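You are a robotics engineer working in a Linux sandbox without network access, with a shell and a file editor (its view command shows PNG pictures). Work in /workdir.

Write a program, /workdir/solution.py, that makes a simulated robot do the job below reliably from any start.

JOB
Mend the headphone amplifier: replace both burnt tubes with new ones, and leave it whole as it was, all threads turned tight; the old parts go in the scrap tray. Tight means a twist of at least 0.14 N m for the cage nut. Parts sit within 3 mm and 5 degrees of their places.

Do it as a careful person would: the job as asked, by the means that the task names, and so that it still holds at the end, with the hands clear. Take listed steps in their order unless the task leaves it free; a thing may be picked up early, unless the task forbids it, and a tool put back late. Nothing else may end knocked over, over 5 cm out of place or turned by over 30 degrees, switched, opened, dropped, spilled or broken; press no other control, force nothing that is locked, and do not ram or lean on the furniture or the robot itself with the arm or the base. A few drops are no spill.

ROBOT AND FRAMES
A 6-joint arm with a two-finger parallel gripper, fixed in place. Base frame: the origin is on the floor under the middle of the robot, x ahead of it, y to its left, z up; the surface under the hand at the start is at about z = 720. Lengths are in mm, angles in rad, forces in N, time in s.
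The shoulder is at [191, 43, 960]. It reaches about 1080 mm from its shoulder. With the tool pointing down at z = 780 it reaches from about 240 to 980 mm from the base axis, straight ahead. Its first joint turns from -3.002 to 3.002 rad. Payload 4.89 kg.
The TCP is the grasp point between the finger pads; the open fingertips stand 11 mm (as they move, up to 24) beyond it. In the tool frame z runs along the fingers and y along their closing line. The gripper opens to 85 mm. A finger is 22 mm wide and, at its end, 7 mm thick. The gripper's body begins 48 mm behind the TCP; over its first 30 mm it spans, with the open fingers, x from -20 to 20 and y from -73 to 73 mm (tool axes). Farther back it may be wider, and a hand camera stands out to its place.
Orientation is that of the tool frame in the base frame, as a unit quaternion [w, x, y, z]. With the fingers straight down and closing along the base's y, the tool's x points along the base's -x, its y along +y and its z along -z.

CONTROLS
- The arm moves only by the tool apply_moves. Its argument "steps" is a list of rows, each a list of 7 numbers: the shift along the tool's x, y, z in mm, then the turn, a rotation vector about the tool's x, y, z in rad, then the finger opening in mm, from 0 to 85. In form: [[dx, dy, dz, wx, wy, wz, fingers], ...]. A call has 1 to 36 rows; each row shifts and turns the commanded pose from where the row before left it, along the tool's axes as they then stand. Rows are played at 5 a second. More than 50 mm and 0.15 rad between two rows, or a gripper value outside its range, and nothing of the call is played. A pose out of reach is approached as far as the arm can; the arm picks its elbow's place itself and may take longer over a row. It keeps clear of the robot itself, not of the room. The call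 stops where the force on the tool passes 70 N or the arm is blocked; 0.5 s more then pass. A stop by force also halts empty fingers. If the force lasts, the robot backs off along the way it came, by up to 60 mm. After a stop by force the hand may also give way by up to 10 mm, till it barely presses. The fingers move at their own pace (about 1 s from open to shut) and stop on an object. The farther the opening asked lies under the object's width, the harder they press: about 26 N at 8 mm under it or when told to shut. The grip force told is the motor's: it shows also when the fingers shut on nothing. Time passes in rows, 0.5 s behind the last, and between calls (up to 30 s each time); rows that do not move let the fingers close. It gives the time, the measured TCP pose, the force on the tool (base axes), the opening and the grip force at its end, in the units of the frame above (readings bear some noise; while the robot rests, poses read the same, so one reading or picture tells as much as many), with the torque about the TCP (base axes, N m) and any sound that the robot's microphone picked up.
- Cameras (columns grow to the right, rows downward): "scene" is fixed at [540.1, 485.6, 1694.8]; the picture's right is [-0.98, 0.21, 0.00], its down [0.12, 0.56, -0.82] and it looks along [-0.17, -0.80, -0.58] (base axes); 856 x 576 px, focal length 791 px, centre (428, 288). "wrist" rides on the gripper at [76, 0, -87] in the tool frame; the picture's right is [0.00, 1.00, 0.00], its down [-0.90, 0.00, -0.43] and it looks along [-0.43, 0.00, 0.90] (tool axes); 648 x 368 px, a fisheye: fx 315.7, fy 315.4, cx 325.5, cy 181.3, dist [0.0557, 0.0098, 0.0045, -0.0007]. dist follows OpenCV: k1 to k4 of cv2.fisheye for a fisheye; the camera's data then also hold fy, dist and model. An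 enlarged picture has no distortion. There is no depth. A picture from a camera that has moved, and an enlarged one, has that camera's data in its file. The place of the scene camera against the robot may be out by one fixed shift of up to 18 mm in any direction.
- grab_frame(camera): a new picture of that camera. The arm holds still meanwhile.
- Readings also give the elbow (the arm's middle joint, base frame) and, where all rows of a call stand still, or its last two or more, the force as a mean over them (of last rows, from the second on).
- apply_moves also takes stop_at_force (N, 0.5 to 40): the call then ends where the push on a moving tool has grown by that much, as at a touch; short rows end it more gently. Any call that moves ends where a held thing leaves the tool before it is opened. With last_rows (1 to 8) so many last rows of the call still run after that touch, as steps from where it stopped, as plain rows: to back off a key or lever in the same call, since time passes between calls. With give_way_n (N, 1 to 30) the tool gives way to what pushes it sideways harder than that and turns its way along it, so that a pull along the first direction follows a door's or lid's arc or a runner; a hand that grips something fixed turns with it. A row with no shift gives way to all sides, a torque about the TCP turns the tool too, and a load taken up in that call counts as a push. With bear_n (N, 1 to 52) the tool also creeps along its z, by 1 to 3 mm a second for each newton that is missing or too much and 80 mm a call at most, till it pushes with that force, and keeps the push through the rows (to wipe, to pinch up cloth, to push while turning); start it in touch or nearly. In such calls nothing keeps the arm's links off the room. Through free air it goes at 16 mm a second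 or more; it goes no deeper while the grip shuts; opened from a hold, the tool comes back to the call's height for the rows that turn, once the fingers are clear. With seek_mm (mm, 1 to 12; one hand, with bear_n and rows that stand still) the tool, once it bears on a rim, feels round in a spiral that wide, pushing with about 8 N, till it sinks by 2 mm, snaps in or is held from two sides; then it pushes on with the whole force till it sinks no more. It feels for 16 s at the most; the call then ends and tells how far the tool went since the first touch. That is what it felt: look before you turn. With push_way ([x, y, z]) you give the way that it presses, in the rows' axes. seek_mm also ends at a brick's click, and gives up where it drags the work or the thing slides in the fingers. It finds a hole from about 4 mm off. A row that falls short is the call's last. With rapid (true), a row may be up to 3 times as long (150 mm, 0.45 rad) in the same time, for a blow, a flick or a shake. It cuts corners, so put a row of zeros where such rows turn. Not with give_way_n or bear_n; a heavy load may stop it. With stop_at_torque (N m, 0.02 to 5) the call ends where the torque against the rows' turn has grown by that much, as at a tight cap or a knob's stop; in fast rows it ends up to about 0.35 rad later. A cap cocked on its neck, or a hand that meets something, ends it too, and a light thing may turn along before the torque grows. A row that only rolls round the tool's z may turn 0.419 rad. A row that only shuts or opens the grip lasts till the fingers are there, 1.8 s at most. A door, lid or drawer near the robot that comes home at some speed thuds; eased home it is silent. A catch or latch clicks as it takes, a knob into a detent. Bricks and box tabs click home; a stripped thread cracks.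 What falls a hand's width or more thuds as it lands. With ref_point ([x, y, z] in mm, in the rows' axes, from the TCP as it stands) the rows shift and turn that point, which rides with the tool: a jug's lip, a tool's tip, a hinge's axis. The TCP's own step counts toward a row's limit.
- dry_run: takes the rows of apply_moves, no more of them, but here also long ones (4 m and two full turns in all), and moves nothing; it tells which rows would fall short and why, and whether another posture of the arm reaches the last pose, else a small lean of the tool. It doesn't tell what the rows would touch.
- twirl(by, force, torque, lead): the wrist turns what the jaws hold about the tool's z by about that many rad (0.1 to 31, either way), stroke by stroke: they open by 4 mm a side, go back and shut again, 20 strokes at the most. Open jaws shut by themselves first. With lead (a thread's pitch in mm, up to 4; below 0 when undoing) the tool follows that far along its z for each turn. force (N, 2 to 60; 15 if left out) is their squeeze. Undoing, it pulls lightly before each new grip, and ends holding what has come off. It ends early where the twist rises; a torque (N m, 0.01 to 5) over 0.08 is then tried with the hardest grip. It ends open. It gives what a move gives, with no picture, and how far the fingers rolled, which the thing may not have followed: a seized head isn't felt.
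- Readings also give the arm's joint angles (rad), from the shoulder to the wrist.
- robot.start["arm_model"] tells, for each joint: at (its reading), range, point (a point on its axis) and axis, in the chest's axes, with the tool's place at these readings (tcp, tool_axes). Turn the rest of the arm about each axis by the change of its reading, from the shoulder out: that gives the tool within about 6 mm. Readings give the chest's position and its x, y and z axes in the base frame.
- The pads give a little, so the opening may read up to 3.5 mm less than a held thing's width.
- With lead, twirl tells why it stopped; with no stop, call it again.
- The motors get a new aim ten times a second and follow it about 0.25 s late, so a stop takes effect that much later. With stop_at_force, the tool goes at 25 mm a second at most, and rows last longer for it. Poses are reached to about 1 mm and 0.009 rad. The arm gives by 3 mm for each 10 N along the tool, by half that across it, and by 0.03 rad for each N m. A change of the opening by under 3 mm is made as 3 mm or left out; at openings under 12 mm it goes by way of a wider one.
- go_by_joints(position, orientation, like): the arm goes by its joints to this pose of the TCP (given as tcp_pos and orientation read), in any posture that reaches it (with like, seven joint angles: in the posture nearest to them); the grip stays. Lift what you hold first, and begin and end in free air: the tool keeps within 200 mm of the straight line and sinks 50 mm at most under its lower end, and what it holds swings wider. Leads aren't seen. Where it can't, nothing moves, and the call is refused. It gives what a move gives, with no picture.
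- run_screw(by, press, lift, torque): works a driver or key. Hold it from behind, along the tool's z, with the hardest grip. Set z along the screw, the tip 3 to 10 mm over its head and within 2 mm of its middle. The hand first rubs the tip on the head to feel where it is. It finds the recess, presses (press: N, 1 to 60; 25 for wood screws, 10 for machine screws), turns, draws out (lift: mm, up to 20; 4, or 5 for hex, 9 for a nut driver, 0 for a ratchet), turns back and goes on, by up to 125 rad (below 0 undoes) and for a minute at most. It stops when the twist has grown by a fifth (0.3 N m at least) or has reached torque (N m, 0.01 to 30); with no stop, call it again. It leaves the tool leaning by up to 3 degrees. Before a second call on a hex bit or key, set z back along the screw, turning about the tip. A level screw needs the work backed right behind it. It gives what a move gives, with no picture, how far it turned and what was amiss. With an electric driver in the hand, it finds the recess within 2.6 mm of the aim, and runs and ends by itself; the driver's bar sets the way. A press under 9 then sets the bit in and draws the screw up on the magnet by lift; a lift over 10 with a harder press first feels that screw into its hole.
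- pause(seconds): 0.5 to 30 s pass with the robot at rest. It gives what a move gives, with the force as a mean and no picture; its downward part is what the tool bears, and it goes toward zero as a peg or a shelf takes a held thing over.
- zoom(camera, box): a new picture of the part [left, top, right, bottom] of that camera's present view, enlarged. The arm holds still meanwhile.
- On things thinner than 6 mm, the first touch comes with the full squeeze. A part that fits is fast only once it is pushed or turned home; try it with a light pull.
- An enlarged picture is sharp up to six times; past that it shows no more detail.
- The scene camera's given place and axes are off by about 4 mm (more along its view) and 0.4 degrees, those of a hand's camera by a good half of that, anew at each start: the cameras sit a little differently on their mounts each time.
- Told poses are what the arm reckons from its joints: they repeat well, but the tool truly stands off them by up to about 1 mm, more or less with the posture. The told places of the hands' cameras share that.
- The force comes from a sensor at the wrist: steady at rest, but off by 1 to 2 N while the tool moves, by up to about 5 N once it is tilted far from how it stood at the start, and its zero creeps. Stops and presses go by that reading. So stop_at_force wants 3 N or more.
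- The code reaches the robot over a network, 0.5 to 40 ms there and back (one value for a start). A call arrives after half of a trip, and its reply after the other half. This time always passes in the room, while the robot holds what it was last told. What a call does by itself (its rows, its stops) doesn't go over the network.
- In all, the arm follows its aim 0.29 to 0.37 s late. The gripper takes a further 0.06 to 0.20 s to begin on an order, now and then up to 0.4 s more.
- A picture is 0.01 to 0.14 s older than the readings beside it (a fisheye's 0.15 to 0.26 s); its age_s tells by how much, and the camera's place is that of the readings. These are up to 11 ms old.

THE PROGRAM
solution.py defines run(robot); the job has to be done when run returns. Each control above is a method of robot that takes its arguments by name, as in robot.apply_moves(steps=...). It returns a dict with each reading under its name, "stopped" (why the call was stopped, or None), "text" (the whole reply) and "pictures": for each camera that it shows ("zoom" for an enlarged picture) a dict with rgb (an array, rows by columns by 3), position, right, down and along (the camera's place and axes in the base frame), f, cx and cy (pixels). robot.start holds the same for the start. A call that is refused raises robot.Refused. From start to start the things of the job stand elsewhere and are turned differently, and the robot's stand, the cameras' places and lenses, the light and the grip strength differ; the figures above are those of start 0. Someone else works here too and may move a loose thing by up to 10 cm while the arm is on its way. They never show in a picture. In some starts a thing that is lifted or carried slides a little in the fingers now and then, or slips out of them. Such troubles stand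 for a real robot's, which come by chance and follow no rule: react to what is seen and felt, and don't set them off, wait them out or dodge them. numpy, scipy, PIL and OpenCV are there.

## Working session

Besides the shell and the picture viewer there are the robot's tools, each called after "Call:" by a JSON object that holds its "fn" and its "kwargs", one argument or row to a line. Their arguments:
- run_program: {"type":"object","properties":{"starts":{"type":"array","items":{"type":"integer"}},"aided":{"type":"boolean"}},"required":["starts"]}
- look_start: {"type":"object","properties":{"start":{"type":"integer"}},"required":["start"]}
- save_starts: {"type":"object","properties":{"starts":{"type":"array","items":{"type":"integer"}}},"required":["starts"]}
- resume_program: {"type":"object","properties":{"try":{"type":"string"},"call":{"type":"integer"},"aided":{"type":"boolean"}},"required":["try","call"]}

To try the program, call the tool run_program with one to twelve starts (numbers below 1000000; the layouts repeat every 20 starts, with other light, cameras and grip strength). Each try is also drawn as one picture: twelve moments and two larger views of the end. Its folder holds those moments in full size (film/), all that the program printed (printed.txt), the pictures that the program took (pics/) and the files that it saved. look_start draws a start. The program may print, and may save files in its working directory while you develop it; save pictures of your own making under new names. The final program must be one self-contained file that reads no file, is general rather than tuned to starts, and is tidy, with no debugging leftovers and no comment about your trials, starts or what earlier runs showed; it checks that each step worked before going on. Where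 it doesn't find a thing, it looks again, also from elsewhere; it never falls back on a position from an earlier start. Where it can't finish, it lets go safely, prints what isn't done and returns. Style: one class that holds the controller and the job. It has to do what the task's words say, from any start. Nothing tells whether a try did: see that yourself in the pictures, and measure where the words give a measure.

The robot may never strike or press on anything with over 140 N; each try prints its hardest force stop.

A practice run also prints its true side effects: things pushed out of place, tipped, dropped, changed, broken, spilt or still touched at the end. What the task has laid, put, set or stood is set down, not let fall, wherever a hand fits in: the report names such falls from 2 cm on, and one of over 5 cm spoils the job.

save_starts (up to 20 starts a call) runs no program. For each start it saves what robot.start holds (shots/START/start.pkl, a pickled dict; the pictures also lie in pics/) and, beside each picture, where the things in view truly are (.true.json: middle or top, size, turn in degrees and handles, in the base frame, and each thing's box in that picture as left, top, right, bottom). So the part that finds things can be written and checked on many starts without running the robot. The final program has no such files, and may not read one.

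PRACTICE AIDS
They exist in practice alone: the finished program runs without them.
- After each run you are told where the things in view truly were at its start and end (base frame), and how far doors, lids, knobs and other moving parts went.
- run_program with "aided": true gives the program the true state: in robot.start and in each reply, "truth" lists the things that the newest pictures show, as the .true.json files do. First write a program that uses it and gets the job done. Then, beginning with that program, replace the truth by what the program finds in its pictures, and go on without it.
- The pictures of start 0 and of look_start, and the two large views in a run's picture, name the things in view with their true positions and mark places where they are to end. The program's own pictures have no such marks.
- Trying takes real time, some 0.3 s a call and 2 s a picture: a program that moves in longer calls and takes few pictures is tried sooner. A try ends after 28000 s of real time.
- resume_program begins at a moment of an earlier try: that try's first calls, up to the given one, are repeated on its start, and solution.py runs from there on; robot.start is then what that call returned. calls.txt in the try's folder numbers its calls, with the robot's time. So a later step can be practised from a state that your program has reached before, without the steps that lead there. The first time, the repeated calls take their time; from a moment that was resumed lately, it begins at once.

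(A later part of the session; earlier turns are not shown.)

```bash
cd /workdir && sed -n 1,520p solution.py
```

```text
"""Mends the headphone amplifier: takes it apart, swaps both tubes and builds it up again.

Things are found with the hand camera by fitting their known shapes to colours and edges.
Poses are 4x4 matrices in the base frame, in mm and rad; a thing's origin is the middle of its foot.
"""
import contextlib
import itertools
from types import SimpleNamespace

import cv2
import numpy as np
from scipy.optimize import differential_evolution, least_squares
from scipy.spatial.transform import Rotation

TABLE = 720.0
UP = np.array([0.0, 0.0, 1.0])
DOWN = np.diag([-1.0, 1.0, -1.0, 1.0])  # the tool pointing down, closing along y

# The arm: first joint's axis, shoulder height, length and the wrist's offsets.
BASE = np.array([60.0, 0.0])
SHOULDER, ARM, WRIST_SIDE, WRIST_BACK, WRIST = 960.0, 816.0, 133.7, 100.0, 242.0
SWEEP, ROLL = 1.89, 2.93  # how far the first joint turns clear of the robot's body, and how far the wrist rolls

LEAN, PLAY = 1.1, 14.0  # the hand's greatest lean; how much wider than a part the jaws open to let it go
CRAMPED = 700.0  # the strain above which the hand has too little room

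PITCH = 1.0  # of the studs' thread
FLATS, CORNERS, FACE = 20.4, 22.1, np.pi / 4  # the octagonal nut: its widths, and the turn from flat to flat
TWIST, ENOUGH = 0.24, 0.175  # N m to which the nuts are turned, or at which the jaws may slip; 0.14 is tight
CLUTTER, TALL, LARGE = TABLE + 140, TABLE + 280, 330.0  # assumed tops of unknown things: TALL if longer than LARGE
CELL, CORNER, CELLS = 5.0, np.array([-300.0, -1150.0]), (460, 290)  # the map of the table

# Colours against the table's green: log of red/green, of blue/green and of brightness; middle and width.
COLOURS = {
    "green": ((0.0, 0.0, -0.25), (0.11, 0.1, 1.2)),
    "dark": ((0.2, 0.15, -1.2), (0.15, 0.15, 0.85)),
    "metal": ((0.19, 0.13, 0.15), (0.12, 0.12, 0.85)),
    "cream": ((0.21, 0.07, 0.2), (0.11, 0.13, 0.7)),
    "brown": ((0.48, -0.05, -0.45), (0.2, 0.14, 0.8)),
    "red": ((1.0, 0.06, -1.0), (0.45, 0.22, 1.5)),
    "wood": ((0.35, -0.13, -0.05), (0.15, 0.16, 0.7)),
}


# ---------------------------------------------------------------- poses

def pose(shift=(0, 0, 0), turn=(0, 0, 0)):
    matrix = np.eye(4)
    matrix[:3, :3] = Rotation.from_rotvec(turn).as_matrix()
    matrix[:3, 3] = shift
    return matrix


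def level(x=0.0, y=0.0, z=0.0, yaw=0.0):
    return pose((x, y, z), (0, 0, yaw))


def raised(matrix, height):
    return pose(height * UP) @ matrix


def inverse(matrix):
    return np.linalg.inv(matrix)


def apply(matrix, points):
    return np.asarray(points, float) @ matrix[:3, :3].T + matrix[:3, 3]


def turn_of(matrix):
    return Rotation.from_matrix(matrix[:3, :3]).as_rotvec()


def yaw_of(matrix):
    return np.arctan2(-matrix[0, 1], matrix[1, 1])


def apart(one, other):
    """The level distance between two poses."""
    return np.linalg.norm(one[:2, 3] - other[:2, 3])


def shift_between(one, other):
    """How far two level poses differ, a turn counted at 100 mm from the middle."""
    return max(apart(one, other), 100 * abs(wrap(yaw_of(one) - yaw_of(other))))


def wrap(angle):
    return (angle + np.pi) % (2 * np.pi) - np.pi


def unit(vectors):
    return vectors / (np.linalg.norm(vectors, axis=-1, keepdims=True) + 1e-9)


def turns(count):
    return np.arange(count) * 2 * np.pi / count


# ---------------------------------------------------------------- the arm

def posture(tool):
    """How the arm holds a tool pose: the tool's lean and yaw, the wrist's roll and joints, and the reach to spare."""
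    lean = unit(np.cross(-UP, tool[:3, 2])) * np.arccos(np.clip(-tool[2, 2], -1, 1))
    wrist, shoulder = tool[:3, 3] - WRIST * tool[:3, 2], np.array([*BASE, SHOULDER])
    x, y = wrist[:2] - BASE
    out = np.sqrt(max(x * x + y * y - WRIST_SIDE ** 2, 1))
    bearing = np.arctan2(y, x) - np.arctan2(WRIST_SIDE, out)
    side = np.array([-np.sin(bearing), np.cos(bearing), 0])
    back = unit(np.cross(side, tool[:3, 2]))
    joints = np.cumsum([wrist, WRIST_BACK * back, -WRIST_SIDE * side], axis=0)
    roll = -np.arctan2(back @ tool[:3, 1], back @ tool[:3, 0])
    yaw = bearing - roll + wrap(yaw_of(pose(turn=-lean) @ tool) - bearing + roll)
    reach = np.linalg.norm(joints[2] - shoulder)
    spare = min(ARM - reach, reach - 220, out - 260)
    return SimpleNamespace(lean=lean, bearing=bearing, yaw=yaw, roll=roll, joints=joints, spare=spare)


def within_reach(tool):
    """The pose, drawn towards the base if it lies too far out, and round it if it lies too far back."""
    inward = pose((*5 * unit(BASE - tool[:2, 3]), 0))
    while posture(tool).spare < 12 and np.linalg.norm(tool[:2, 3] - BASE) > 500:
        tool = inward @ tool
    bearing = posture(tool).bearing
    return level(*BASE, 0, np.clip(bearing, -SWEEP, SWEEP) - bearing) @ level(*-BASE) @ tool


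def swing(start, end, step):
    """Poses from start to end, round the base, eased in and out, and with the wrist's roll kept in range."""
    def coordinates(tool):
        (x, y), arm = tool[:2, 3] - BASE, posture(tool)
        return np.r_[np.arctan2(y, x), np.hypot(x, y), tool[2, 3], arm.yaw, arm.lean]

    first, change = coordinates(start), coordinates(end) - coordinates(start)
    length = np.linalg.norm(change[:3] * [first[1] + max(change[1], 0), 1, 1])
    need = max(length / step, (abs(change[3]) + np.linalg.norm(change[4:])) / 0.135)
    if need < 0.002:
        return []
    count = int(np.ceil(need + 1.6)) if need > 0.1 else 1
    pace = np.minimum(1, 0.4 * np.minimum(np.arange(1, count + 1), np.arange(count, 0, -1)))
    return [pose((*BASE + radius * np.array([np.cos(angle), np.sin(angle)]), z), lean) @ level(yaw=yaw) @ DOWN
            for angle, radius, z, yaw, *lean in first + np.outer(np.cumsum(pace) / pace.sum(), change)]


def outlook(bearing, radius, z):
    """A tool pose from which the camera looks down and outward."""
    return within_reach(level(*BASE, z, bearing) @ level(radius) @ DOWN)


# ---------------------------------------------------------------- shapes

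def line(start, end, step=3.0):
    """Edge samples, one to a row: the point and its tangent."""
    start, end = np.array(start, float), np.array(end, float)
    count = max(2, int(np.linalg.norm(end - start) / step))
    points = start + (np.arange(count)[:, None] + 0.5) / count * (end - start)
    return np.c_[points, np.tile(unit(end - start), (count, 1))]


def ring(radius, z, x=0.0, y=0.0, count=40):
    cos, sin, zero = np.cos(turns(count)), np.sin(turns(count)), np.zeros(count)
    return np.c_[x + radius * cos, y + radius * sin, z + zero, -sin, cos, zero]


def frame(half_x, half_y, z, x=0.0, y=0.0, corner=0.5, step=3.0):
    a, b = half_x - corner, half_y - corner
    return np.vstack([line((x - a, y + s * half_y, z), (x + a, y + s * half_y, z), step) for s in (-1, 1)]
                     + [line((x + s * half_x, y - b, z), (x + s * half_x, y + b, z), step) for s in (-1, 1)])


def box(half_x, half_y, low, high, x=0.0, y=0.0):
    return x, y, half_x, half_y, low, high, False


def rod(radius, low, high, x=0.0, y=0.0):
    return x, y, radius, radius, low, high, True


def patch(colour, z, xs, ys):
    """Coloured spots, the same on both sides of x = 0."""
    return [(x, y, z, colour) for x in sorted({*xs, *(-x for x in xs)}) for y in ys]


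def wreath(colour, z, radius, count=8):
    return [(x, y, z, colour) for x, y in ring(radius, z, count=count)[:, :2]]


def shape(edges, solids=(), rods=(), domes=(), spots=()):
    """Fixed edges, solids that hide and obstruct, rods and domes seen by their outline, and coloured spots."""
    return SimpleNamespace(edges=np.vstack(edges), solids=list(solids), rods=list(rods), domes=list(domes),
                           spots=list(spots))


def shifted(form, x, y, z):
    def moved(solids):
        return [(s[0] + x, s[1] + y, s[2], s[3], s[4] + z, s[5] + z, s[6]) for s in solids]
    return shape([form.edges + [x, y, z, 0, 0, 0]], moved(form.solids), moved(form.rods),
                 spots=[(u + x, v + y, w + z, colour) for u, v, w, colour in form.spots])


def joined(forms):
    """One shape out of several, the first standing on the table, with the spots that show from above."""
    solids = [solid for form in forms for solid in form.solids]
    spots = forms[0].spots + [spot for form in forms[1:] for spot in form.spots if spot[3] != "green"]
    covered = hidden(5000 * UP, np.array([spot[:3] for spot in spots], float), [(solids, np.eye(4), -2.0)])
    return shape([form.edges for form in forms], solids, [one for form in forms for one in form.rods],
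                 forms[0].domes, list(itertools.compress(spots, ~covered)))


SIDES = (-1, 1)
STUD, PIN, SOCKET = 99.0, 70.0, 32.0  # along the amplifier's x; its y runs to the back
SHELF = level(0, 81.2, 96.4)  # midway between the tops of its two transformers
SOCKET_RIM = shape([ring(16.5, 57), ring(10.1, 57)], [rod(16.5, 45, 57)])
PIN_TIP = shape([ring(2.8, 141.2, count=24)], [rod(2.8, 124, 141.2), rod(4.8, 45, 124)], [rod(2.8, 134, 141)])
STUD_TIP = shape([ring(1.9, 164, count=16), ring(5.4, 153.2, count=20)], [rod(3, 153, 163.3), rod(5.4, 45, 153.2)],
                 [rod(3, 157, 163)])
CHASSIS = shape(
    [frame(119.7, 79.9, 44.6, y=34.1, corner=4)]
    + [line((s * 131.7, -42, 46), (s * 131.7, 110, 46)) for s in SIDES]
    + [frame(31.4, 24.1, z, s * 77.7, 81.2, corner=5) for s in SIDES for z in (47, 96.4)]
    + [ring(12.7, 89.2, s * 18, 83.9) for s in SIDES],
    [box(119.7, 79.9, 0, 44.6, y=34.1)] + [box(6, 82, 0, 44.6, s * 125.7, 34) for s in SIDES]
    + [box(31.4, 24.1, 45, 96.4, s * 77.7, 81.2) for s in SIDES] + [rod(12.7, 45, 89.2, s * 18, 83.9) for s in SIDES],
    spots=patch("cream", 45, (0, 55, 108), (-40, -24)) + patch("cream", 45, (0, 55), (26,))
    + patch("dark", 96, (55, 100), (66, 97)) + patch("metal", 89, (18,), (84,)) + patch("brown", 46, (126,), (-35, 30))
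    + patch("green", 45, (152,), (-30, 40, 110)) + patch("green", 45, (0, 100), (-80,)))
AMPLIFIER = [CHASSIS] + [shifted(form, s * x, 0, 0) for s in SIDES
                         for form, x in ((SOCKET_RIM, SOCKET), (PIN_TIP, PIN), (STUD_TIP, STUD))]
CAGE = shape(
    [frame(114, 34, 110)] + [ring(3.6, 110, s * STUD, count=16) for s in SIDES]
    + [line((s * x, -23, 110), (s * x, 23, 110), 5) for s in SIDES for slot in range(44, 77, 8)
       for x in (slot - 1.5, slot + 1.5)],
    [box(114, 34, 0, 110), box(24, 7, 110, 132)],
    spots=patch("dark", 110, (0, 35, 75, 109), (-28, 28)) + patch("brown", 132, (0, 9, 18), (0,))
    + patch("green", 110, (0, 70), (-48, 48)) + patch("green", 110, (128,), (-15, 15)))
CAGE_TOPPLED = shape(
    [frame(114, 34, 110), frame(114, 34, 106), frame(24, 7, 132)]
    + [line((s * 24, y, 110), (s * 24, y, 132)) for s in SIDES for y in (-7, 7)]
    + [line((-114, -34, z), (114, -34, z)) for z in (0, 9.5)]
    + [line((s * 114, -34, z), (s * 114, 34, z)) for s in SIDES for z in (0, 9.5)],
    [box(114, 34, 106, 110), box(24, 7, 110, 132)],
    [rod(1.3, 10, 104, x, -31.6) for x in np.linspace(-111.6, 111.6, 19)],
    spots=patch("dark", 108, (0, 35, 75, 109), (-28, 28)) + patch("dark", 4, (0, 35, 75, 109), (-32,))
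    + patch("brown", 123, (0, 9, 18), (0,)) + patch("green", -14, (0, 70), (-32,)) + patch("green", 55, (130,), (-32,)))
NUT = shape([ring(11.1, 15), ring(3.3, 15, count=20), ring(11, 4.8), ring(6, 0, count=24), ring(3.3, 0, count=20)],
            [rod(11, 4.8, 15), rod(6, 0, 4.8)], [rod(11, 5.5, 14), rod(6, 0, 4.8)],
            spots=wreath("metal", 15, 7.5) + wreath("green", 15, 18))
CAP = shape([ring(7.95, 15), ring(8, 0.7), ring(3, 0, count=20)], [rod(8, 0, 14.5)], [rod(8, 1, 13)],
            spots=wreath("metal", 15, 4.5, 6) + [(0, 0, 15, "metal")] + wreath("green", 11, 15))
SMALL_PART = wreath("not green", 9, 5.5, 12) + wreath("metal", 11, 5, 4) + wreath("green", 8, 17, 12)
RETAINER = shape(
    [frame(82, 17, 8)] + [ring(r, 8, s * x) for s in SIDES for r, x in ((3.5, PIN), (9.8, SOCKET))],
    [box(82, 17, 0, 8)],
    spots=patch("red", 8, (0, 16, 50, 77), (-11, 11)) + patch("green", 8, (0, 60), (-27, 27))
    + patch("green", 8, (92,), (-8, 8)))
RETAINER_TOPPLED = shape([RETAINER.edges, frame(82, 17, 0)], RETAINER.solids, spots=RETAINER.spots)
TUBE = shape([ring(4.2, 80, count=20), ring(9.25, 75.8), ring(16, 10), ring(16, 24.8)],
             [rod(9.5, 0, 10), rod(16, 10, 24.8), rod(14.4, 24.8, 66), rod(9.2, 66, 75.8)],
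             [rod(16, 10, 24.8), rod(14.4, 29, 60)], [(14.7, 65.2, 62, 74)])
STAND = shape([frame(24, 60, 20)] + [ring(10.6, 20, y=s * 33, count=24) for s in SIDES], [box(24, 60, 0, 20)],
              spots=patch("wood", 20, (19,), (-54, -15, 0, 15, 54)) + patch("wood", 20, (0,), (0,))
              + patch("green", 20, (36,), (-45, 0, 45)) + patch("green", 20, (14,), (-74, 74)))
TRAY = shape([frame(54.7, 84.4, 27, corner=12), frame(52.2, 81.7, 27.5, corner=12)],
             [box(55, 85, 0, 4)] + [box(2, 85, 0, 27, x=s * 53) for s in SIDES]
             + [box(55, 2, 0, 27, y=s * 83) for s in SIDES],
             spots=patch("red", 27, (0, 46), (-76, -38, 0, 38, 76)) + patch("green", 14, (74,), (-60, 0, 60))
             + patch("green", 14, (30,), (-106, 106)))


def finger_reach(gap):
    """How far the fingertips stand beyond the TCP."""
    return np.sqrt(57.06 ** 2 - (gap / 2 - 5) ** 2) - 32.3


def gripper(gap):
    """Fingers, links and palm as solids in the tool frame."""
    tip, inner = finger_reach(gap), gap / 2
    solids = [box(20, 45, -80, -48)]
    for side in SIDES:
        solids += [box(11, 3.8, tip - 38, tip, y=side * (inner + 3.8)),
                   box(8, 4, tip - 38, tip - 6, y=side * (inner + 11)),
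                   box(14, 9, tip - 38, tip - 24, y=side * (inner + 12)),
                   box(14, 14, tip - 55, tip - 38, y=side * (inner + 17)),
                   box(20, 16 + inner / 4, -62, tip - 44, y=side * (28 + inner * 0.45))]
    return solids


WRIST_AND_CAMERA = [rod(44, -300, -80), box(32, 24, -115, -72, x=70)]


def points_in(solids, step=9.0):
    """Points that fill the solids."""
    found = []
    for x, y, half_x, half_y, low, high, is_round in solids:
        spans = (-half_x, half_x), (-half_y, half_y), (low, high)
        points = np.array(list(itertools.product(*(np.linspace(a, b, min(2 + int((b - a) / step), 7))
                                                   for a, b in spans))))
        if is_round:
            points[:, :2] *= half_x / np.maximum(np.hypot(points[:, :1], points[:, 1:2]), half_x)
        found.append(points + [x, y, 0])
    return np.vstack(found)


def clearance(points, solid):
    """How near the points come to a solid, or to the space under it."""
    x, y, half_x, half_y, _, high, is_round = solid
    across = np.abs(points[:, :2] - (x, y))
    beside = np.hypot(*across.T) - half_x if is_round else (across - (half_x, half_y)).max(1)
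    return np.maximum(beside, points[:, 2] - high).min()


def outline(form, eye):
    """The edge samples of a shape as seen from a point given in its own frame."""
    found = [form.edges]
    for x, y, radius, _, low, high, _ in form.rods:
        distance = np.hypot(eye[0] - x, eye[1] - y)
        if distance > 1.2 * radius:
            for side in SIDES:
                angle = np.arctan2(eye[1] - y, eye[0] - x) + side * np.arccos(radius / distance)
                u, v = x + radius * np.cos(angle), y + radius * np.sin(angle)
                found.append(line((u, v, low), (u, v, high), max(1.2, (high - low) / 10)))
    for radius, z, low, high in form.domes:
        sight = eye - z * UP
        distance = np.linalg.norm(sight)
        across = unit(np.cross(sight, [0.01, 1, 0.01]))
        axes = np.array([across, np.cross(sight / distance, across), sight / distance])
        rim = ring(radius * np.sqrt(1 - (radius / distance) ** 2), radius ** 2 / distance, count=56)
        rim = np.c_[rim[:, :3] @ axes + z * UP, rim[:, 3:] @ axes]
        found.append(rim[(rim[:, 2] >= low) & (rim[:, 2] <= high)])
    return np.vstack(found)


def hidden(eye, points, bodies):
    """Which points lie behind or in the bodies, (solids, pose, growth) each, seen from the eye."""
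    result = np.zeros(len(points), bool)
    for solids, place, grow in bodies:
        back = inverse(place)
        start = apply(back, eye)
        rays = apply(back, points) - start + 1e-9
        for x, y, half_x, half_y, low, high, is_round in solids:
            one = (np.array([x - half_x, y - half_y, low]) - grow - start) / rays
            two = (np.array([x + half_x, y + half_y, high]) + grow - start) / rays
            enter, leave = np.minimum(one, two).max(1), np.maximum(one, two).min(1)
            if is_round:
                offset = start[:2] - (x, y)
                a, b = (rays[:, :2] ** 2).sum(1), rays[:, :2] @ offset
                root = np.sqrt(np.maximum(b * b - a * (offset @ offset - (half_x + grow) ** 2), 0))
                enter, leave = np.maximum(enter, (-b - root) / a), np.minimum(leave, (-b + root) / a)
            result |= (enter < leave) & (enter < 1) & (leave > 0)
    return result


# ---------------------------------------------------------------- pictures

def table_green(picture):
    """The colour of the table top, which is the white balance for all other colours."""
    rgb = np.asarray(picture["rgb"], float)[::3, ::3].reshape(-1, 3)
    tint = np.log((rgb[:, ::2] + 8) / (rgb[:, 1:2] + 8))
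    top = (np.abs(tint + 0.15).max(1) < 0.3) & (tint.sum(1) < -0.15) & (rgb[:, 1] > 45)
    return np.median(rgb[top], 0) if top.mean() > 0.05 else None


def make_view(picture, mount, green):
    """A picture with its camera's pose and model, its colours and their gradients."""
    told = np.eye(4)
    axes = np.array([picture["right"], picture["down"], picture["along"]], float).T
    told[:3, :3], told[:3, 3] = Rotation.from_matrix(axes).as_matrix(), picture["position"]
    rgb = np.asarray(picture["rgb"], np.float32)
    soft = cv2.GaussianBlur(np.log(rgb + 25), (0, 0), 1.0)
    tone = np.log((cv2.GaussianBlur(rgb, (0, 0), 0.8) + 8) / (green + 8)).astype(np.float32)
    return SimpleNamespace(camera=told @ mount, dist=picture.get("dist"), size=np.array(rgb.shape[1::-1]), bodies=[],
                           focal=np.array([picture["f"], picture.get("fy", picture["f"])]),
                           centre=np.array([picture["cx"], picture["cy"]]) - 0.5,
                           tone=tone @ np.float32([[1, 0, 0], [-1, -1, 1], [0, 1, 0]]), peak=rgb.max(2),
                           gx=cv2.Sobel(soft, -1, 1, 0, scale=1 / 8), gy=cv2.Sobel(soft, -1, 0, 1, scale=1 / 8))


def among(view, bodies):
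    """The view, with these bodies hiding things as well."""
    return SimpleNamespace(**{**vars(view), "bodies": view.bodies + bodies})


def project(view, points, camera=None):
    camera = view.camera if camera is None else camera
    local = (points - camera[:3, 3]) @ camera[:3, :3]
    if view.dist is None:
        flat = local[..., :2] / np.maximum(local[..., 2:], 1e-3)
    else:
        radius = np.linalg.norm(local[..., :2], axis=-1, keepdims=True) + 1e-9
        angle = np.minimum(np.arctan2(radius, local[..., 2:]), 1.5)
        flat = local[..., :2] / radius * angle * np.polyval([*view.dist[::-1], 1], angle ** 2)
    return flat * view.focal + view.centre


def in_picture(view, pixels):
    return ((pixels >= 3) & (pixels < view.size - 4)).all(-1)


def sample(image, pixels):
    pixels = np.clip(pixels, -1e4, 1e4).astype(np.float32)
    return cv2.remap(image, pixels[..., 0], pixels[..., 1], cv2.INTER_LINEAR)


def on_map(chart, points):
    """What a map of the table holds under the points."""
    columns, rows = np.moveaxis(np.rint((points[..., :2] - CORNER) / CELL).astype(int), -1, 0)
    return chart[np.clip(rows, 0, CELLS[0] - 1), np.clip(columns, 0, CELLS[1] - 1)]


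def depth_in(region):
    """How far each cell of a map lies inside a region; below zero outside it."""
    inside, outside = (cv2.distanceTransform(np.uint8(side), cv2.DIST_L2, 3) for side in (region > 0, region == 0))
    return CELL * (np.minimum(inside, 200) - np.minimum(outside, 200))


def likeness(tones, colour):
    if colour == "not green":
        return 1 - likeness(tones, "green")
    middle, width = COLOURS[colour]
    return np.exp(-(((tones - np.float32(middle)) / np.float32(width)) ** 2).sum(-1) ** 2)


def unhidden(view, bodies):
    """A mask of the picture outside the outlines of the bodies."""
    clear = np.pad(np.ones(view.size[::-1] - 6, np.uint8), 3)
    for solids, place, grow in bodies:
        for solid in solids:
            grown = np.add(solid[:6], [0, 0, grow + 1, grow + 1, -grow, grow])
            corners = project(view, apply(place, points_in([(*grown, solid[6])], 15)))
            cv2.fillConvexPoly(clear, cv2.convexHull(np.clip(corners, -5000, 5000).astype(np.int32)), 0)
    return clear


def colour_match(view, form, place):
    """How well the shape's spots that are in sight have their colours. Any but a dark one may be overexposed."""
    points = apply(place, np.reshape([spot[:3] for spot in form.spots], (-1, 3)))
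    pixels = project(view, points)
    seen = in_picture(view, pixels) & ~hidden(view.camera[:3, 3], points, [(form.solids, place, -2.0)] + view.bodies)
    if seen.sum() < 4:
        return 1.0
    tones, glare = sample(view.tone, pixels[None])[0], sample(view.peak, pixels[None])[0] > 250
    return float(np.mean([max(likeness(tones[i], form.spots[i][3]), glare[i] and form.spots[i][3] != "dark")
                          for i in np.flatnonzero(seen)]))


def colour_search(views, spots, centre, radius, yaws, taken, region=np.ones(CELLS, bool)):
    """The level pose near a point, off the taken places and in a region of the map, where the colours fit best."""
    size = max(np.hypot(x, y) for x, y, _, _ in spots)
    step = float(np.clip(size / 12, 2, 4))
    inner, pad = int(radius / step), int(size / step) + 2
    axis = np.arange(-inner - pad, inner + pad + 1) * step
    xs, ys = np.meshgrid(centre[0] + axis, centre[1] + axis, indexing="ij")
    layers = {}
    for z, colour in {spot[2:] for spot in spots}:
        total, count = 0.004, 0.01
        for view in views:
            pixels = project(view, np.dstack([xs, ys, np.full(xs.shape, centre[2] + z)]))
            seen = sample(unhidden(view, view.bodies), pixels) > 0
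            total, count = total + seen * likeness(sample(view.tone, pixels), colour), count + seen
        layers[z, colour] = cv2.GaussianBlur((total / count).astype(np.float32), (0, 0), 0.8)
    xs, ys = xs[pad:-pad, pad:-pad], ys[pad:-pad, pad:-pad]
    allowed = (np.hypot(xs - centre[0], ys - centre[1]) <= radius) & on_map(region, np.dstack([xs, ys]))
    for place in taken:
        allowed &= np.hypot(xs - place[0, 3], ys - place[1, 3]) > 14
    found = []
    for yaw in yaws:
        cells = np.rint(apply(level(yaw=yaw), [spot[:3] for spot in spots])[:, :2] / step).astype(int) + pad
        score = allowed * sum(layers[spot[2:]][i:i + len(xs), j:j + len(xs)] for spot, (i, j) in zip(spots, cells))
        best = np.unravel_index(score.argmax(), score.shape)
        found.append((score[best], xs[best], ys[best], centre[2], yaw))
    return level(*max(found)[1:])


def visible_edges(view, form, place):
    """The shape's edge samples that a view shows, with their pixels, normals and pixels per mm."""
    eye = view.camera[:3, 3]
    edges = outline(form, apply(inverse(place), eye))
    points = apply(place, edges[:, :3])
    pixels = project(view, points)
    along = project(view, points + 0.1 * edges[:, 3:] @ place[:3, :3].T) - pixels
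    scale = view.focal[0] / np.linalg.norm(points - eye, axis=1)
    keep = in_picture(view, pixels) & (np.linalg.norm(along, axis=1) > 0.025 * scale)
    keep &= ~hidden(eye, points, [(form.solids, place, -0.35)] + view.bodies)
    return edges[keep], pixels[keep], unit(along[keep])[:, ::-1] * [1, -1], scale[keep]


def edge_offsets(view, pixels, normals, reach):
    """For each sample the distance in pixels to the likeliest edge within reach along its normal, and its weight."""
    span = int(np.ceil(reach.max())) + 1
    steps = np.arange(-span, span + 1.0)
    probes = pixels[:, None] + steps[:, None] * normals[:, None]
    gx, gy = sample(view.gx, probes), sample(view.gy, probes)
    nx, ny = normals[:, None, :1], normals[:, None, 1:]
    across = np.sqrt(((gx * nx + gy * ny) ** 2).mean(-1))
    along = np.sqrt(((gx * ny - gy * nx) ** 2).mean(-1))
    left, middle, right = across[:, :-2], across[:, 1:-1], across[:, 2:]
    strength = np.maximum(middle - 1.5 * along[:, 1:-1], 0) * ((middle >= left) & (middle > right))
    away = steps[1:-1] / reach[:, None]
    best = (np.sqrt(strength) * np.maximum(1.2 - away ** 2, 0)).argmax(1)
    pick = np.arange(len(best)), best
    curve = np.minimum(left[pick] - 2 * middle[pick] + right[pick], -1e-9)
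    offset = steps[1:-1][best] + np.clip(0.5 * (left[pick] - right[pick]) / curve, -0.5, 0.5)
    return offset, np.clip(strength[pick] / 0.012 - 0.4, 0, 1) * (np.abs(offset) < 1.2 * reach)


def after_moves(place, points, moves):
    """Where points of a thing at a pose lie after each of the moves: shifts, then turns, in its frame."""
    turned = points @ Rotation.from_rotvec(moves[:, 3:]).as_matrix().transpose(0, 2, 1)
    return apply(place, turned + moves[:, None, :3])


def grain_of(view, blur):
    """The view's edges as a field of doubled directions, blurred by so many pixels."""
    gx, gy = view.gx, view.gy
    power = (gx * gx + gy * gy).mean(-1) + 0.015 ** 2
    return cv2.GaussianBlur(np.dstack([(gy * gy - gx * gx).mean(-1) / power, -2 * (gx * gy).mean(-1) / power]),
                            (0, 0), max(0.8, blur))


def roundness(views, points, radius):
```

```bash
cd /workdir && sed -n 520,1000p solution.py
```

```text
def roundness(views, points, radius):
    """How well the views show something bright and round, of about this radius, at each of the points."""
    rim, total, count = ring(1, 0, count=16)[:, :2], 0.0, 0.5
    doubled = -np.c_[rim[:, 0] ** 2 - rim[:, 1] ** 2, 2 * rim[:, 0] * rim[:, 1]]
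    for view in views:
        eye, pixels = view.camera[:3, 3], project(view, points)[:, None]
        reach = radius * view.focal[0] / np.linalg.norm(points - eye, axis=1)[:, None, None] * rim
        field = grain_of(view, 1.0)
        edges = np.max([(sample(field, pixels + size * reach) * doubled).sum(-1) for size in (0.9, 1.05, 1.2)], 0)
        metal = likeness(sample(view.tone, pixels + 0.55 * reach), "metal")
        seen = in_picture(view, pixels[:, 0]) & ~hidden(eye, points, view.bodies)
        total, count = total + seen * edges.mean(1) * (0.3 + metal.mean(1)), count + seen
    return total / count


def edge_judge(view, form, place, blur):
    """A function that tells of moves of a shape how well each lines it up with the view's edges."""
    edges, _, _, scale = visible_edges(view, form, place)
    if len(edges) < 10:
        return lambda moves: -np.linalg.norm(moves, axis=1) / 1000
    edges = edges[::1 + len(edges) // (250 if blur < 2 else 80)]
    field = grain_of(view, blur * np.median(scale))

    def judge(moves):
        pixels = project(view, after_moves(place, edges[:, :3], moves))
        ahead = project(view, after_moves(place, edges[:, :3] + edges[:, 3:], moves))
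        along, grain = unit(ahead - pixels).T, sample(field, pixels).T
        return (grain[0] * (along[0] ** 2 - along[1] ** 2) + grain[1] * 2 * along[0] * along[1]).mean(0)
    return judge


def colour_judge(view, form, place):
    """A function that tells of moves of a shape how well each fits its colours, with other colours round it."""
    points, colours = np.array([spot[:3] for spot in form.spots], float), np.array([spot[3] for spot in form.spots])
    clear = unhidden(view, view.bodies)
    fields = {colour: cv2.GaussianBlur((likeness(view.tone, colour) - 0.3) * clear, (0, 0), 3)
              for colour in set(colours) - {"green"}}

    def judge(moves):
        pixels = project(view, after_moves(place, points, moves))
        return (sum(sample(field, pixels[:, colours == colour]).mean(1) for colour, field in fields.items())
                - sample(fields[colours[0]], pixels[:, colours == "green"]).mean(1))
    return judge


def scan_edges(view, form, place, spans, step):
    """Of all moves within the spans, the one that lines the shape up best."""
    lever = np.linalg.norm(form.edges[:, :3], axis=1).max()
    counts = np.ceil(np.multiply(spans, [1, 1, 1, lever, lever, lever]) / step).astype(int)
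    moves = np.array(list(itertools.product(*(np.linspace(-s, s, 2 * n + 1) for s, n in zip(spans, counts)))))
    judge = edge_judge(view, form, place, step / 2)
    best = moves[np.concatenate([judge(chunk) for chunk in np.array_split(moves, 1 + len(moves) // 300)]).argmax()]
    return place @ pose(best[:3], best[3:])


def evolve(judges, place, spans):
    """The pose within the spans round a given one that the judges like best, bred from many random moves."""
    def cost(moves):
        return -sum(judge(moves.T) for judge in judges)

    moves = np.random.default_rng(0).uniform(-1, 1, (8000, 6)) * spans
    first = moves[np.concatenate([cost(chunk.T) for chunk in np.split(moves, 40)]).argsort()[:150]]
    best = differential_evolution(cost, np.outer(spans, SIDES), strategy="rand1bin", maxiter=120, tol=0.002, init=first,
                                  recombination=0.9, seed=0, polish=False, updating="deferred", vectorized=True).x
    return place @ pose(best[:3], best[3:])


def fit_edges(views, form, place, slack, start=None):
    """Refine a pose on edges, held to it by a prior of the given widths; also gives the share of edges found."""
    widths, nudges = np.maximum(slack, 1e-6), np.repeat([0.05, 0.0005], 3)
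    first = np.eye(4) if start is None else inverse(place) @ start
    state = np.r_[first[:3, 3], turn_of(first)]

    def moved(values):
        return place @ pose(values[:3], values[3:])

    for reach in (1.6, 1.2, 0.8, 0.6, 0.45, 0.45):
        terms = []
        for view in views:
            edges, pixels, normals, scale = visible_edges(view, form, moved(state))
            if len(edges) >= 10:
                limit = np.maximum(reach * scale, 1.2 + reach)
                shifts = project(view, after_moves(place, edges[:, :3], state + np.diag(nudges))) - pixels
                slopes = (shifts * normals).sum(-1).T / nudges
                terms.append((*edge_offsets(view, pixels, normals, limit), limit, slopes))
        if not terms:
            return place, 0.0
        (offset, weight, limit, slope), change = map(np.concatenate, zip(*terms)), np.zeros(6)
        for _ in range(5):
            miss = np.abs(offset - slope @ change) / limit
            trust = weight * np.maximum(1 - miss ** 2, 0) ** 2 / (1 + (3 * miss) ** 2) / (0.7 * limit) ** 2
            change = np.linalg.solve((slope.T * trust) @ slope + np.diag(widths ** -2.0),
                                     (slope.T * trust) @ offset - state / widths ** 2)
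        state += change
    return moved(state), float(np.mean(weight * (miss < 0.65)))


def measure(view, form, place, spans, step, slack=None):
    """A shape's pose near the given one, and the share of its edges that bear it out."""
    start = scan_edges(view, form, place, spans, step)
    return fit_edges([view], form, place, spans if slack is None else slack, start)


def tumbled(views, attitude, near, radius, bodies):
    """The share of edges found and the pose of a shape that fell near a pose and lies among bodies in an attitude."""
    form, roll, heights, tilts = attitude
    middle, rolled = np.mean([spot[2] for spot in form.spots]), pose(turn=(roll, 0, 0))
    form, axes = shifted(form, 0, 0, -middle), np.abs(rolled[:3, :3].T)
    place = level(*near[:2, 3], TABLE + np.mean(heights), np.arctan2(near[1, 0], near[0, 0]))
    place = place @ level(y=-middle * np.sin(roll)) @ rolled
    for shifts, turning, blur in (([radius, radius, np.ptp(heights) / 2], [*tilts, 1.6], 5),
                                  ([30, 30, 30], [0.4, 0.15, 0.2], 2.5), ([15, 10, 10], [0.2, 0.08, 0.06], 1),
                                  ([4, 4, 4], [0.1, 0.04, 0.02], 0.6)):
        judges = [colour_judge(view, form, place) for view in views]
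        judges += [edge_judge(among(view, bodies if blur < 2 else []), form, place, blur) for view in views]
        place = evolve(judges, place, np.r_[axes @ shifts, axes @ turning])
    place, share = fit_edges([among(view, bodies) for view in views], form, place, [3, 3, 3, 0.1, 0.03, 0.03])
    return share, place @ level(z=-middle)


def tilted(views, form, near):
    """The likeliest poses of a small round shape, with its origin at its middle, if it leans near a pose."""
    points = apply(near, np.mgrid[-9:10:1.5, -9:10:1.5, 6:17:2].reshape(3, -1).T)
    centre, starts = points[roundness(views, points, form.solids[0][2] + 1).argmax()], []
    moves = np.mgrid[-3:4:1.5, -3:4:1.5, -3:4:1.5, :1, :1, :1].reshape(6, -1).T
    for tilt, yaw in itertools.product((0.4, 0.95), turns(12)):
        place = level(*centre, yaw) @ pose(turn=(tilt, 0, 0))
        scores = sum(edge_judge(view, form, place, 0.8)(moves) for view in views)
        starts.append((scores.max(), place @ pose(moves[scores.argmax(), :3])))
    places = [place for _, place in sorted(starts, key=lambda start: start[0])[-3:]]
    for _ in range(2):
        places = [fit_edges(views, form, place, [3, 3, 3, 0.3, 0.3, 0])[0] for place in places]
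    return places


def resting(views, form, near):
    """The share of edges found and the pose of a small round shape that stands, lies or leans near a pose."""
    middle, found = height_of(form) / 2, []
    form = shifted(form, 0, 0, -middle)
    standing = [(near @ level(z=middle) @ pose(turn=(roll, 0, 0)), [7, 7, 0, 0, 0, 0]) for roll in (0, np.pi)]
    lying = [(near @ level(z=form.solids[0][2], yaw=yaw) @ pose(turn=(np.pi / 2, 0, 0)), [7, 0, 7, 0, 0.2, 0])
             for yaw in turns(16)]
    leaning = [(place, [1.2, 1.2, 1.2, 0, 0, 0]) for place in tilted(views, form, near)]
    for rest, spans in standing + lying + leaning:
        places, shares = zip(*(measure(view, form, rest, spans, 1.2) for view in views))
        counts = np.array([len(visible_edges(view, form, place)[0]) for view, place in zip(views, places)])
        place, together = fit_edges(views, form, places[np.argmax(shares * counts)], spans)
        share = np.add(shares, together) / 2 @ counts / max(counts.sum(), 100)
        found.append((np.subtract(shares, 0.4) @ counts, share, place @ level(z=-middle)))
    return max(found, key=lambda one: one[0])[1:]


def solve_mount(sightings, place):
    """The change of the camera's mount with which several views agree on a pose: change, pose and misfit in mm."""
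    widths = np.array([6, 6, 0.3, 0.002, 0.002, 0.05, 3, 3, 3, 0.005, 0.005, 0.005])

    def misfit(state):
        moved, mount = place @ pose(state[:3], state[3:6]), pose(state[6:9], state[9:])
        return np.concatenate([((project(view, apply(moved, edges[:, :3]), view.camera @ mount) - pixels)
                                * normals).sum(1) / scale for view, (edges, pixels, normals, scale) in sightings])

    best = least_squares(lambda state: np.r_[misfit(state), state / widths], np.zeros(12), x_scale=widths).x
    return pose(best[6:9], best[9:]), place @ pose(best[:3], best[3:6]), np.sqrt(np.mean(misfit(best) ** 2))


# ---------------------------------------------------------------- things

def thing(name, form, holder=None, local=None, **facts):
    """A thing at a pose in its holder's frame, or in the base frame if it stands by itself."""
    return SimpleNamespace(name=name, form=form, holder=holder, local=local, lost=False, **facts)


def where(item):
    return item.local if item.holder is None else where(item.holder) @ item.local


def height_of(form):
    return max(solid[5] for solid in form.solids)


def small_holds(width):
    """Grips on a nut or cap that stands, lies or is upside down; those cost least that let it be stood upright."""
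    rests = [(level(yaw=yaw), (0, 0.3, 0.55, 0.8), (0, 0, 0, 0)) for yaw in turns(12)]
    rests += [(pose((0, 0, 15), (np.pi, 0, 0)) @ level(yaw=yaw), (0, 0.4, 0.8), (2, 2, 1)) for yaw in turns(12)]
    lying = pose((0, -width / 2, 11.5), (-np.pi / 2, 0, 0)) @ level(yaw=np.pi / 2)
    rests.append((lying, (-0.8, -0.4, 0, 0.4), (0, 1, 1, 1)))
    return [(rest @ pose((-4 * np.sin(lean), 0, 1 + 11 * abs(np.sin(lean))), (0, lean, 0)), width, 1200 * regrips)
            for rest, leans, counts in rests for lean, regrips in zip(leans, counts)]


# How each kind of part is handled. grip: the TCP over its foot; width and opening: of the jaws; turns: ways round
# to grip it; lift: the straight pull that frees it; touch: its height over the seat at first contact; push: N.
KINDS = {
    "cage nut": dict(form=NUT, grip=26, width=21, opening=32, turns=8, lift=20, touch=6, push=0, mate=STUD_TIP),
    "cage": dict(form=CAGE, grip=136, width=14, opening=36, turns=2, lift=130, touch=0, push=0, mate=None),
    "cap": dict(form=CAP, grip=26, width=16, opening=30, turns=24, lift=28, touch=1, push=16, mate=PIN_TIP),
    "retainer": dict(form=RETAINER, grip=21, width=34, opening=48, turns=2, lift=32, touch=0, push=0, mate=None),
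    "tube": dict(form=TUBE, grip=63, width=29, opening=44, turns=24, lift=30, touch=2, push=24, mate=SOCKET_RIM),
}
# Attitudes of a fallen part: its shape, its roll, the heights of its middle, and how far it may roll and pitch besides.
KINDS["cage"]["attitudes"] = [(CAGE, 0, (80, 190), (0.8, 0.6))] + [
    (CAGE_TOPPLED, s * np.pi / 2, (30, 70), (0.35, 0.15)) for s in SIDES]
KINDS["retainer"]["attitudes"] = [(RETAINER_TOPPLED, s * np.pi / 2, (0, 170), (0.9, 0.7)) for s in (0, -1, 1)]
# Grips for a part that lies askew: the pose of the fingertips, how wide the part is between them, and a cost.
KINDS["cage"]["holds"] = [(level(z=111.5), 14, 0)] + [
    (level(z=125, yaw=np.pi / 2) @ pose(turn=(0, s * lean, 0)) @ level(z=-6), 48, 200 + 800 * lean ** 2)
    for lean in (0.4, 0.75, 1.05, 1.3) for s in SIDES]
KINDS["retainer"]["holds"] = [
    (middle @ pose(turn=(roll, lean, 0)) @ level(z=-0.4 * width * abs(roll)), width,
     cost + 150 * abs(lean) + 2500 * abs(roll))
    for x in (-70, -52, -26, 0, 26, 52, 70) for lean in (-0.5, -0.25, 0, 0.25, 0.5)
    for roll in (-0.3, -0.15, 0, 0.15, 0.3)
    for middle, width, cost in [(level(x, 0, 1.5), 34, 0)]
    + [(pose((x, s * 7, 4), (-s * np.pi / 2, 0, 0)), 8, 240) for s in SIDES]]
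KINDS["cage nut"]["holds"], KINDS["cap"]["holds"] = small_holds(21), small_holds(16)
SEEK = [(0, 0), (0, 0)] + [tuple(p) for radius, n in ((1.1, 6), (2.2, 8)) for p in ring(radius, 0, count=n)[:, :2]]


class Mender:
    """The arm's controller, what it knows of the bench, and the job. A step that fails raises RuntimeError."""

    def __init__(self, robot):
        self.robot = robot
        self.hand, self.held, self.aim, self.snags = thing("hand", None), None, None, []
        self.read(robot.start)
        self.opening = self.grasp = min(self.gap, 85.0)
        self.green, self.mount = None, np.eye(4)
        self.lens = make_view(robot.start["pictures"]["wrist"], np.eye(4), 100.0)
        self.lens.camera = inverse(self.tool) @ self.lens.camera
        self.free, self.inland = np.zeros(CELLS, bool), np.zeros(CELLS)
        self.off_clutter = self.off_tall = np.full(CELLS, 999.0)

        self.amplifier = thing("amplifier", joined(AMPLIFIER), turns=1)
        self.stand, self.tray = thing("tube stand", STAND, turns=2), thing("scrap tray", TRAY, turns=2)
        self.nuts = [self.part("cage nut", s * STUD, 157) for s in SIDES]
        self.cage, self.retainer = self.part("cage", 0, 47), self.part("retainer", 0, 124)
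        self.caps = [self.part("cap", s * PIN, 133) for s in SIDES]
        self.burnt = [self.part("tube", s * SOCKET, 47, "burnt tube") for s in SIDES]
        self.new = [self.part("tube", s * SOCKET, 47, "new tube") for s in SIDES]
        for tube, side in zip(self.new, SIDES):
            tube.holder, tube.local = tube.home = self.stand, level(0, side * 33, 10)
        self.things = [self.amplifier, self.stand, self.tray, self.cage, self.retainer,
                       *self.nuts, *self.caps, *self.burnt, *self.new]

    def part(self, kind, x, z, name=None):
        seat = level(x, 0, z)
        return thing(name or kind, holder=self.amplifier, local=seat, seat=seat, home=(self.amplifier, seat),
                     **KINDS[kind])

    # ------------------------------------------------------------ moving

    @property
    def tool(self):
        return self.hand.local

    def read(self, reply):
        """Take in the readings. The aim, the pose last commanded, is drawn towards the measured pose."""
        w, x, y, z = reply["orientation"]
        self.hand.local = pose(reply["tcp_pos"], Rotation.from_quat([x, y, z, w]).as_rotvec())
        self.gap, self.roll, self.twist = reply["finger_gap"], reply["joint angles"][-1], reply["torque"][2]
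        off = np.eye(4) if self.aim is None or reply["stopped"] else inverse(self.tool) @ self.aim
        self.aim = self.tool @ pose(np.clip(off[:3, 3] / 2, -0.7, 0.7), np.clip(turn_of(off) / 2, -0.002, 0.002))

    def play(self, rows, **limits):
        """Play rows and make sure that what was held still is."""
        reply = self.robot.apply_moves(steps=np.array(rows, float).tolist(), **limits)
        for row in rows:
            self.aim = self.aim @ pose(row[:3], row[3:6])
        self.read(reply)
        if self.held and self.gap < self.grasp - 4.5:
            part, self.held = self.held, None
            part.holder, part.local, part.lost = None, where(part), True
            raise RuntimeError(f"the {part.name} slipped out of the fingers")
        return reply

    def row(self, down=0.0, roll=0.0):
        return [0, 0, down, 0, 0, roll, self.opening]

    def rolling(self, angle, lead=0.0, step=0.415):
        count = max(1, int(np.ceil(abs(angle) / step)))
        return [self.row(lead * angle / count / (2 * np.pi), angle / count)] * count

    def jaws(self, opening):
        self.opening = opening
        self.play([self.row()])

    def follow(self, poses, **limits):
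        """Move through the poses; gives the reply of the last call."""
        for first in range(0, len(poses), 36):
            chunk = poses[first:first + 36]
            steps = [inverse(a) @ b for a, b in zip([self.aim] + chunk, chunk)]
            reply = self.play([[*step[:3, 3], *turn_of(step), self.opening] for step in steps], **limits)
            if any(key.startswith("out of reach") for key in reply):
                self.aim = self.tool
                raise RuntimeError("a pose was out of reach")
            if reply["stopped"]:
                break
        return reply

    def go(self, *corners):
        """Move through free air by way of the corners and come to rest."""
        step = 40 if self.held else 47
        legs = [swing(a, b, step) for a, b in zip((self.aim, *corners), corners)]
        reply = self.follow(sum(legs, []) + [corners[-1]] * 2)
        if reply["stopped"]:
            raise RuntimeError("the arm was stopped on its way")

    def creep(self, target, force, step=5.0):
        """Move straight to a pose's place until the force has grown by so much; gives the reply if it did."""
        way = target[:3, 3] - self.aim[:3, 3]
        count = max(1, int(np.ceil(np.linalg.norm(way) / step - 0.01)))
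        reply = self.follow([pose(way * (i + 1) / count) @ self.aim for i in range(count)], stop_at_force=force)
        return reply if reply["stopped"] else None

    def feel(self, rise, force, step=2.0):
        """Creep straight up or down."""
        return self.creep(raised(self.aim, rise), force, step)

    def settle(self, target):
        """Go to a pose. The first joint's coarse steps leave a sideways miss, which a tilt of the wrist takes out."""
        self.go(target)
        side = level(yaw=posture(target).bearing)[:3, 1]
        for _ in range(2):
            miss = np.clip((target[:3, 3] - self.tool[:3, 3]) @ side, -2, 2)
            if abs(miss) < 0.3:
                return
            wrist = self.aim[:3, 3] - WRIST * self.aim[:3, 2]
            self.follow([pose(wrist, np.cross(side, UP) * miss / WRIST) @ pose(-wrist) @ self.aim])

    def bulk(self):
        """The corners of the hand and its load, in the tool frame."""
        load = [apply(self.held.local, points_in(self.held.form.solids, 100))] if self.held else []
        return np.vstack([points_in(gripper(0) + WRIST_AND_CAMERA, 100), *load])

    def above(self, tool, least=CLUTTER + 25):
        """The pose lifted, where need be, until the hand and its load clear everything on the bench."""
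        top = max([least] + [where(item)[2, 3] + height_of(item.form) for item in self.known(self.held)])
        return within_reach(raised(tool, max(0, top + 18 - apply(tool, self.bulk())[:, 2].min())))

    def cross(self, target, stoop=False):
        """Rise and go over to a place above the target, the higher if the way leads over unknown things."""
        bulk = self.bulk()
        way = np.array([apply(step, bulk) for step in swing(self.aim, target, 20) + [target]])
        least = TALL if on_map(self.off_clutter, way).min() < CELL else CLUTTER + 25
        self.go(self.above(self.aim, least), self.above(target, least), *[self.above(target)] * stoop)

    def strain(self, tool, opening, part):
        """The cost of a tool pose: nearness to other things, to the end of the reach and of the wrist's roll."""
        arm = posture(tool)
        points = np.vstack([apply(tool, points_in(gripper(opening) + WRIST_AND_CAMERA)),
                            *(joint + ring(45, -45, count=6)[:, :3] for joint in arm.joints)])
        gaps = [points[:, 2].min() - TABLE + 10]
        for item in self.known(part):
            if apart(where(item), tool) < 330 + WRIST * np.linalg.norm(arm.lean):
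                local = apply(inverse(where(item)), points)
                gaps += [clearance(local, solid) for solid in item.form.solids]
        gaps += [np.maximum(on_map(chart, points), points[:, 2] - top).min() / 2 + 4
                 for chart, top in ((self.off_clutter, CLUTTER), (self.off_tall - 25, TALL))]
        spare, lean = min(arm.spare, posture(raised(tool, 60)).spare), np.linalg.norm(arm.lean)
        return (3 * (np.maximum(16 - np.array(gaps), 0) ** 2).sum() + 3 * max(20 - spare, 0) ** 2
                + 1e5 * (abs(arm.roll) > ROLL - 0.4 * lean or abs(arm.bearing) > SWEEP or arm.spare < 0)
                + 12 * abs(arm.roll - self.roll) + 300 * lean)

    # ------------------------------------------------------------ seeing

    def known(self, *apart_from):
        """The things whose place is known."""
        def placed(item):
            return item.local is not None and (not item.lost if item.holder is None else placed(item.holder))
        return [item for item in self.things if placed(item) and not any(item is other for other in apart_from)]

    def family(self, item):
        return [item] + [other for other in self.things if other.holder is item]

    def assembly(self, item):
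        """A thing's shape with all that sits on it."""
        return joined([item.form] + [shifted(part.form, *part.local[:3, 3]) for part in self.family(item)[1:]])

    def look(self, at=None, size=216):
        """A picture from the hand camera, enlarged round a point if one is given."""
        if at is None:
            picture = self.robot.grab_frame(camera="wrist")["pictures"]["wrist"]
        else:
            middle = np.clip(project(self.lens, at, self.tool @ self.lens.camera), size / 2, self.lens.size - size / 2)
            box_ = np.r_[middle - size / 2, middle + size / 2].tolist()
            picture = self.robot.zoom(camera="wrist", box=box_)["pictures"]["zoom"]
        self.green = table_green(picture) if self.green is None else self.green
        view = make_view(picture, self.mount, 120.0 if self.green is None else self.green)
        view.tool, view.hand = self.tool, [(gripper(self.gap), self.tool, 0.8)]
        return view

    def hiding(self, view, *apart_from):
        """The view, told what hides things in it: the hand and all known things but these."""
        view.bodies = view.hand + [(item.form.solids, view.tool @ item.local if item is self.held else where(item), 0.8)
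                                   for item in self.known(*apart_from)]
        return view

    def confirm(self, item, view, guess, span=7):
        """Fit a free-standing thing near a guess, and take that as its place if edges and colours bear it out."""
        form = self.assembly(item)
        self.hiding(view, *self.family(item))
        place, share = measure(view, form, guess, [span, span, 0, 0, 0, span / 120 * (item.turns < 3)], 1.5)
        seen = share > 0.45 and colour_match(view, form, place) + max(share - 0.6, 0) > 0.6
        if seen and (item.local is None or shift_between(item.local, place) > 2):
            item.local = place
        return seen

    def search(self, item, views, centre, radius):
        """Search the views for a free-standing thing on the table."""
        if item.turns > 2:
            yaws = [0.0]
        elif item.local is None:
            yaws = turns(120)
        else:
            yaws = yaw_of(item.local) + np.linspace(-1.5, 1.5, 61)
        for view in views:
            view.bodies = view.hand + ([(self.held.form.solids, view.tool @ self.held.local, 2)] if self.held else [])
        taken = [where(other) for other in self.known(*self.family(item), self.held)]
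        guess = colour_search(views, self.assembly(item).spots, (*centre, TABLE), radius, yaws, taken)
        nearest = sorted(views, key=lambda view: np.linalg.norm(project(view, guess[:3, 3]) - view.size * [0.5, 0.4]))
        return any(self.confirm(item, view, guess, 12) for view in nearest[:2])

    def find(self, item):
        """See where a free-standing thing is now, from here or else from higher up; gives the last view."""
        view = self.look()
        if self.confirm(item, view, item.local):
            return view
        x, y = item.local[:2, 3] - BASE
        views = []
        for turn in (0, -0.25, 0.25):
            self.cross(outlook(np.arctan2(y, x) + turn, np.clip(np.hypot(x, y), 380, 720), 1130))
            views.append(self.look())
            if (self.confirm(item, views[-1], item.local)
                    or self.search(item, views, item.local[:2, 3], 130 + 50 * len(views))):
                return views[-1]
        raise RuntimeError(f"the {item.name} was not found")

    def chart(self, view):
        """Which cells of the table's map a view shows green, and which it shows covered by something unknown."""
        rows, columns = np.indices(CELLS)
        pixels = project(view, np.dstack([CORNER + CELL * np.dstack([columns, rows]), np.full(CELLS, TABLE)]))
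        green = likeness(sample(view.tone, pixels), "green") > 0.3
        bodies = view.hand + [(item.form.solids, where(item), 9) for item in self.known()]
        other = ~green * sample(unhidden(view, bodies), pixels)
        return green & in_picture(view, pixels), cv2.morphologyEx(other, cv2.MORPH_OPEN, np.ones((3, 3))) > 0

    def survey(self, radius):
        """Find amplifier, stand and tray from high above and about so far out, and map the free table top."""
        self.amplifier.local = self.tray.local = self.stand.local = self.green = None
        x, y = self.robot.start["tcp_pos"][:2] - BASE
        bearing, views = np.arctan2(y, x), []
        self.go(within_reach(raised(self.aim, max(0, 1200 - self.aim[2, 3]))))
        for turn in (0, -0.7, 0.7, -1.4, 1.4):
            self.go(outlook(bearing + turn, radius - 40, 1230))
            views.append(self.look())
            if self.search(self.amplifier, views[-1:], self.tool[:2, 3], 520):
                break
        else:
            raise RuntimeError("the amplifier was not found")
        x, y = self.amplifier.local[:2, 3] - BASE
        side = np.sign(self.tool[1, 3] - self.amplifier.local[1, 3]) or 1
        for turn in (0.45, 0, -0.45):
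            self.go(outlook(np.arctan2(y, x) + side * turn, radius + 40, 1230))
            views.append(self.look())
        for item in (self.amplifier, self.tray, self.stand):
            if not self.search(item, views, self.amplifier.local[:2, 3], 150 if item is self.amplifier else 650):
                raise RuntimeError(f"the {item.name} was not found")
        self.map_table(views)

    def map_table(self, views):
        """Note which cells of the table top are free, and how far each is from the edge and from unknown things."""
        green, other = np.any([self.chart(view) for view in views], axis=0)
        _, labels, facts, _ = cv2.connectedComponentsWithStats(green.astype(np.uint8), connectivity=4)
        largest = np.argwhere(labels == 1 + facts[1:, cv2.CC_STAT_AREA].argmax())[:, ::-1].astype(np.int32)
        top = cv2.fillConvexPoly(np.zeros(CELLS, np.uint8), cv2.convexHull(largest), 1)
        clutter = cv2.morphologyEx(top * (other & ~green), cv2.MORPH_OPEN, np.ones((5, 5)))
        outlines = cv2.findContours(clutter, cv2.RETR_EXTERNAL, cv2.CHAIN_APPROX_SIMPLE)[0]
        large = [one for one in outlines if CELL * max(cv2.minAreaRect(one)[1]) > LARGE]
        tall = cv2.drawContours(np.zeros(CELLS, np.uint8), large, -1, 1, cv2.FILLED)
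        self.free, self.inland = green & (top > 0), depth_in(top)
        self.off_clutter, self.off_tall = -depth_in(clutter), -depth_in(tall)
```

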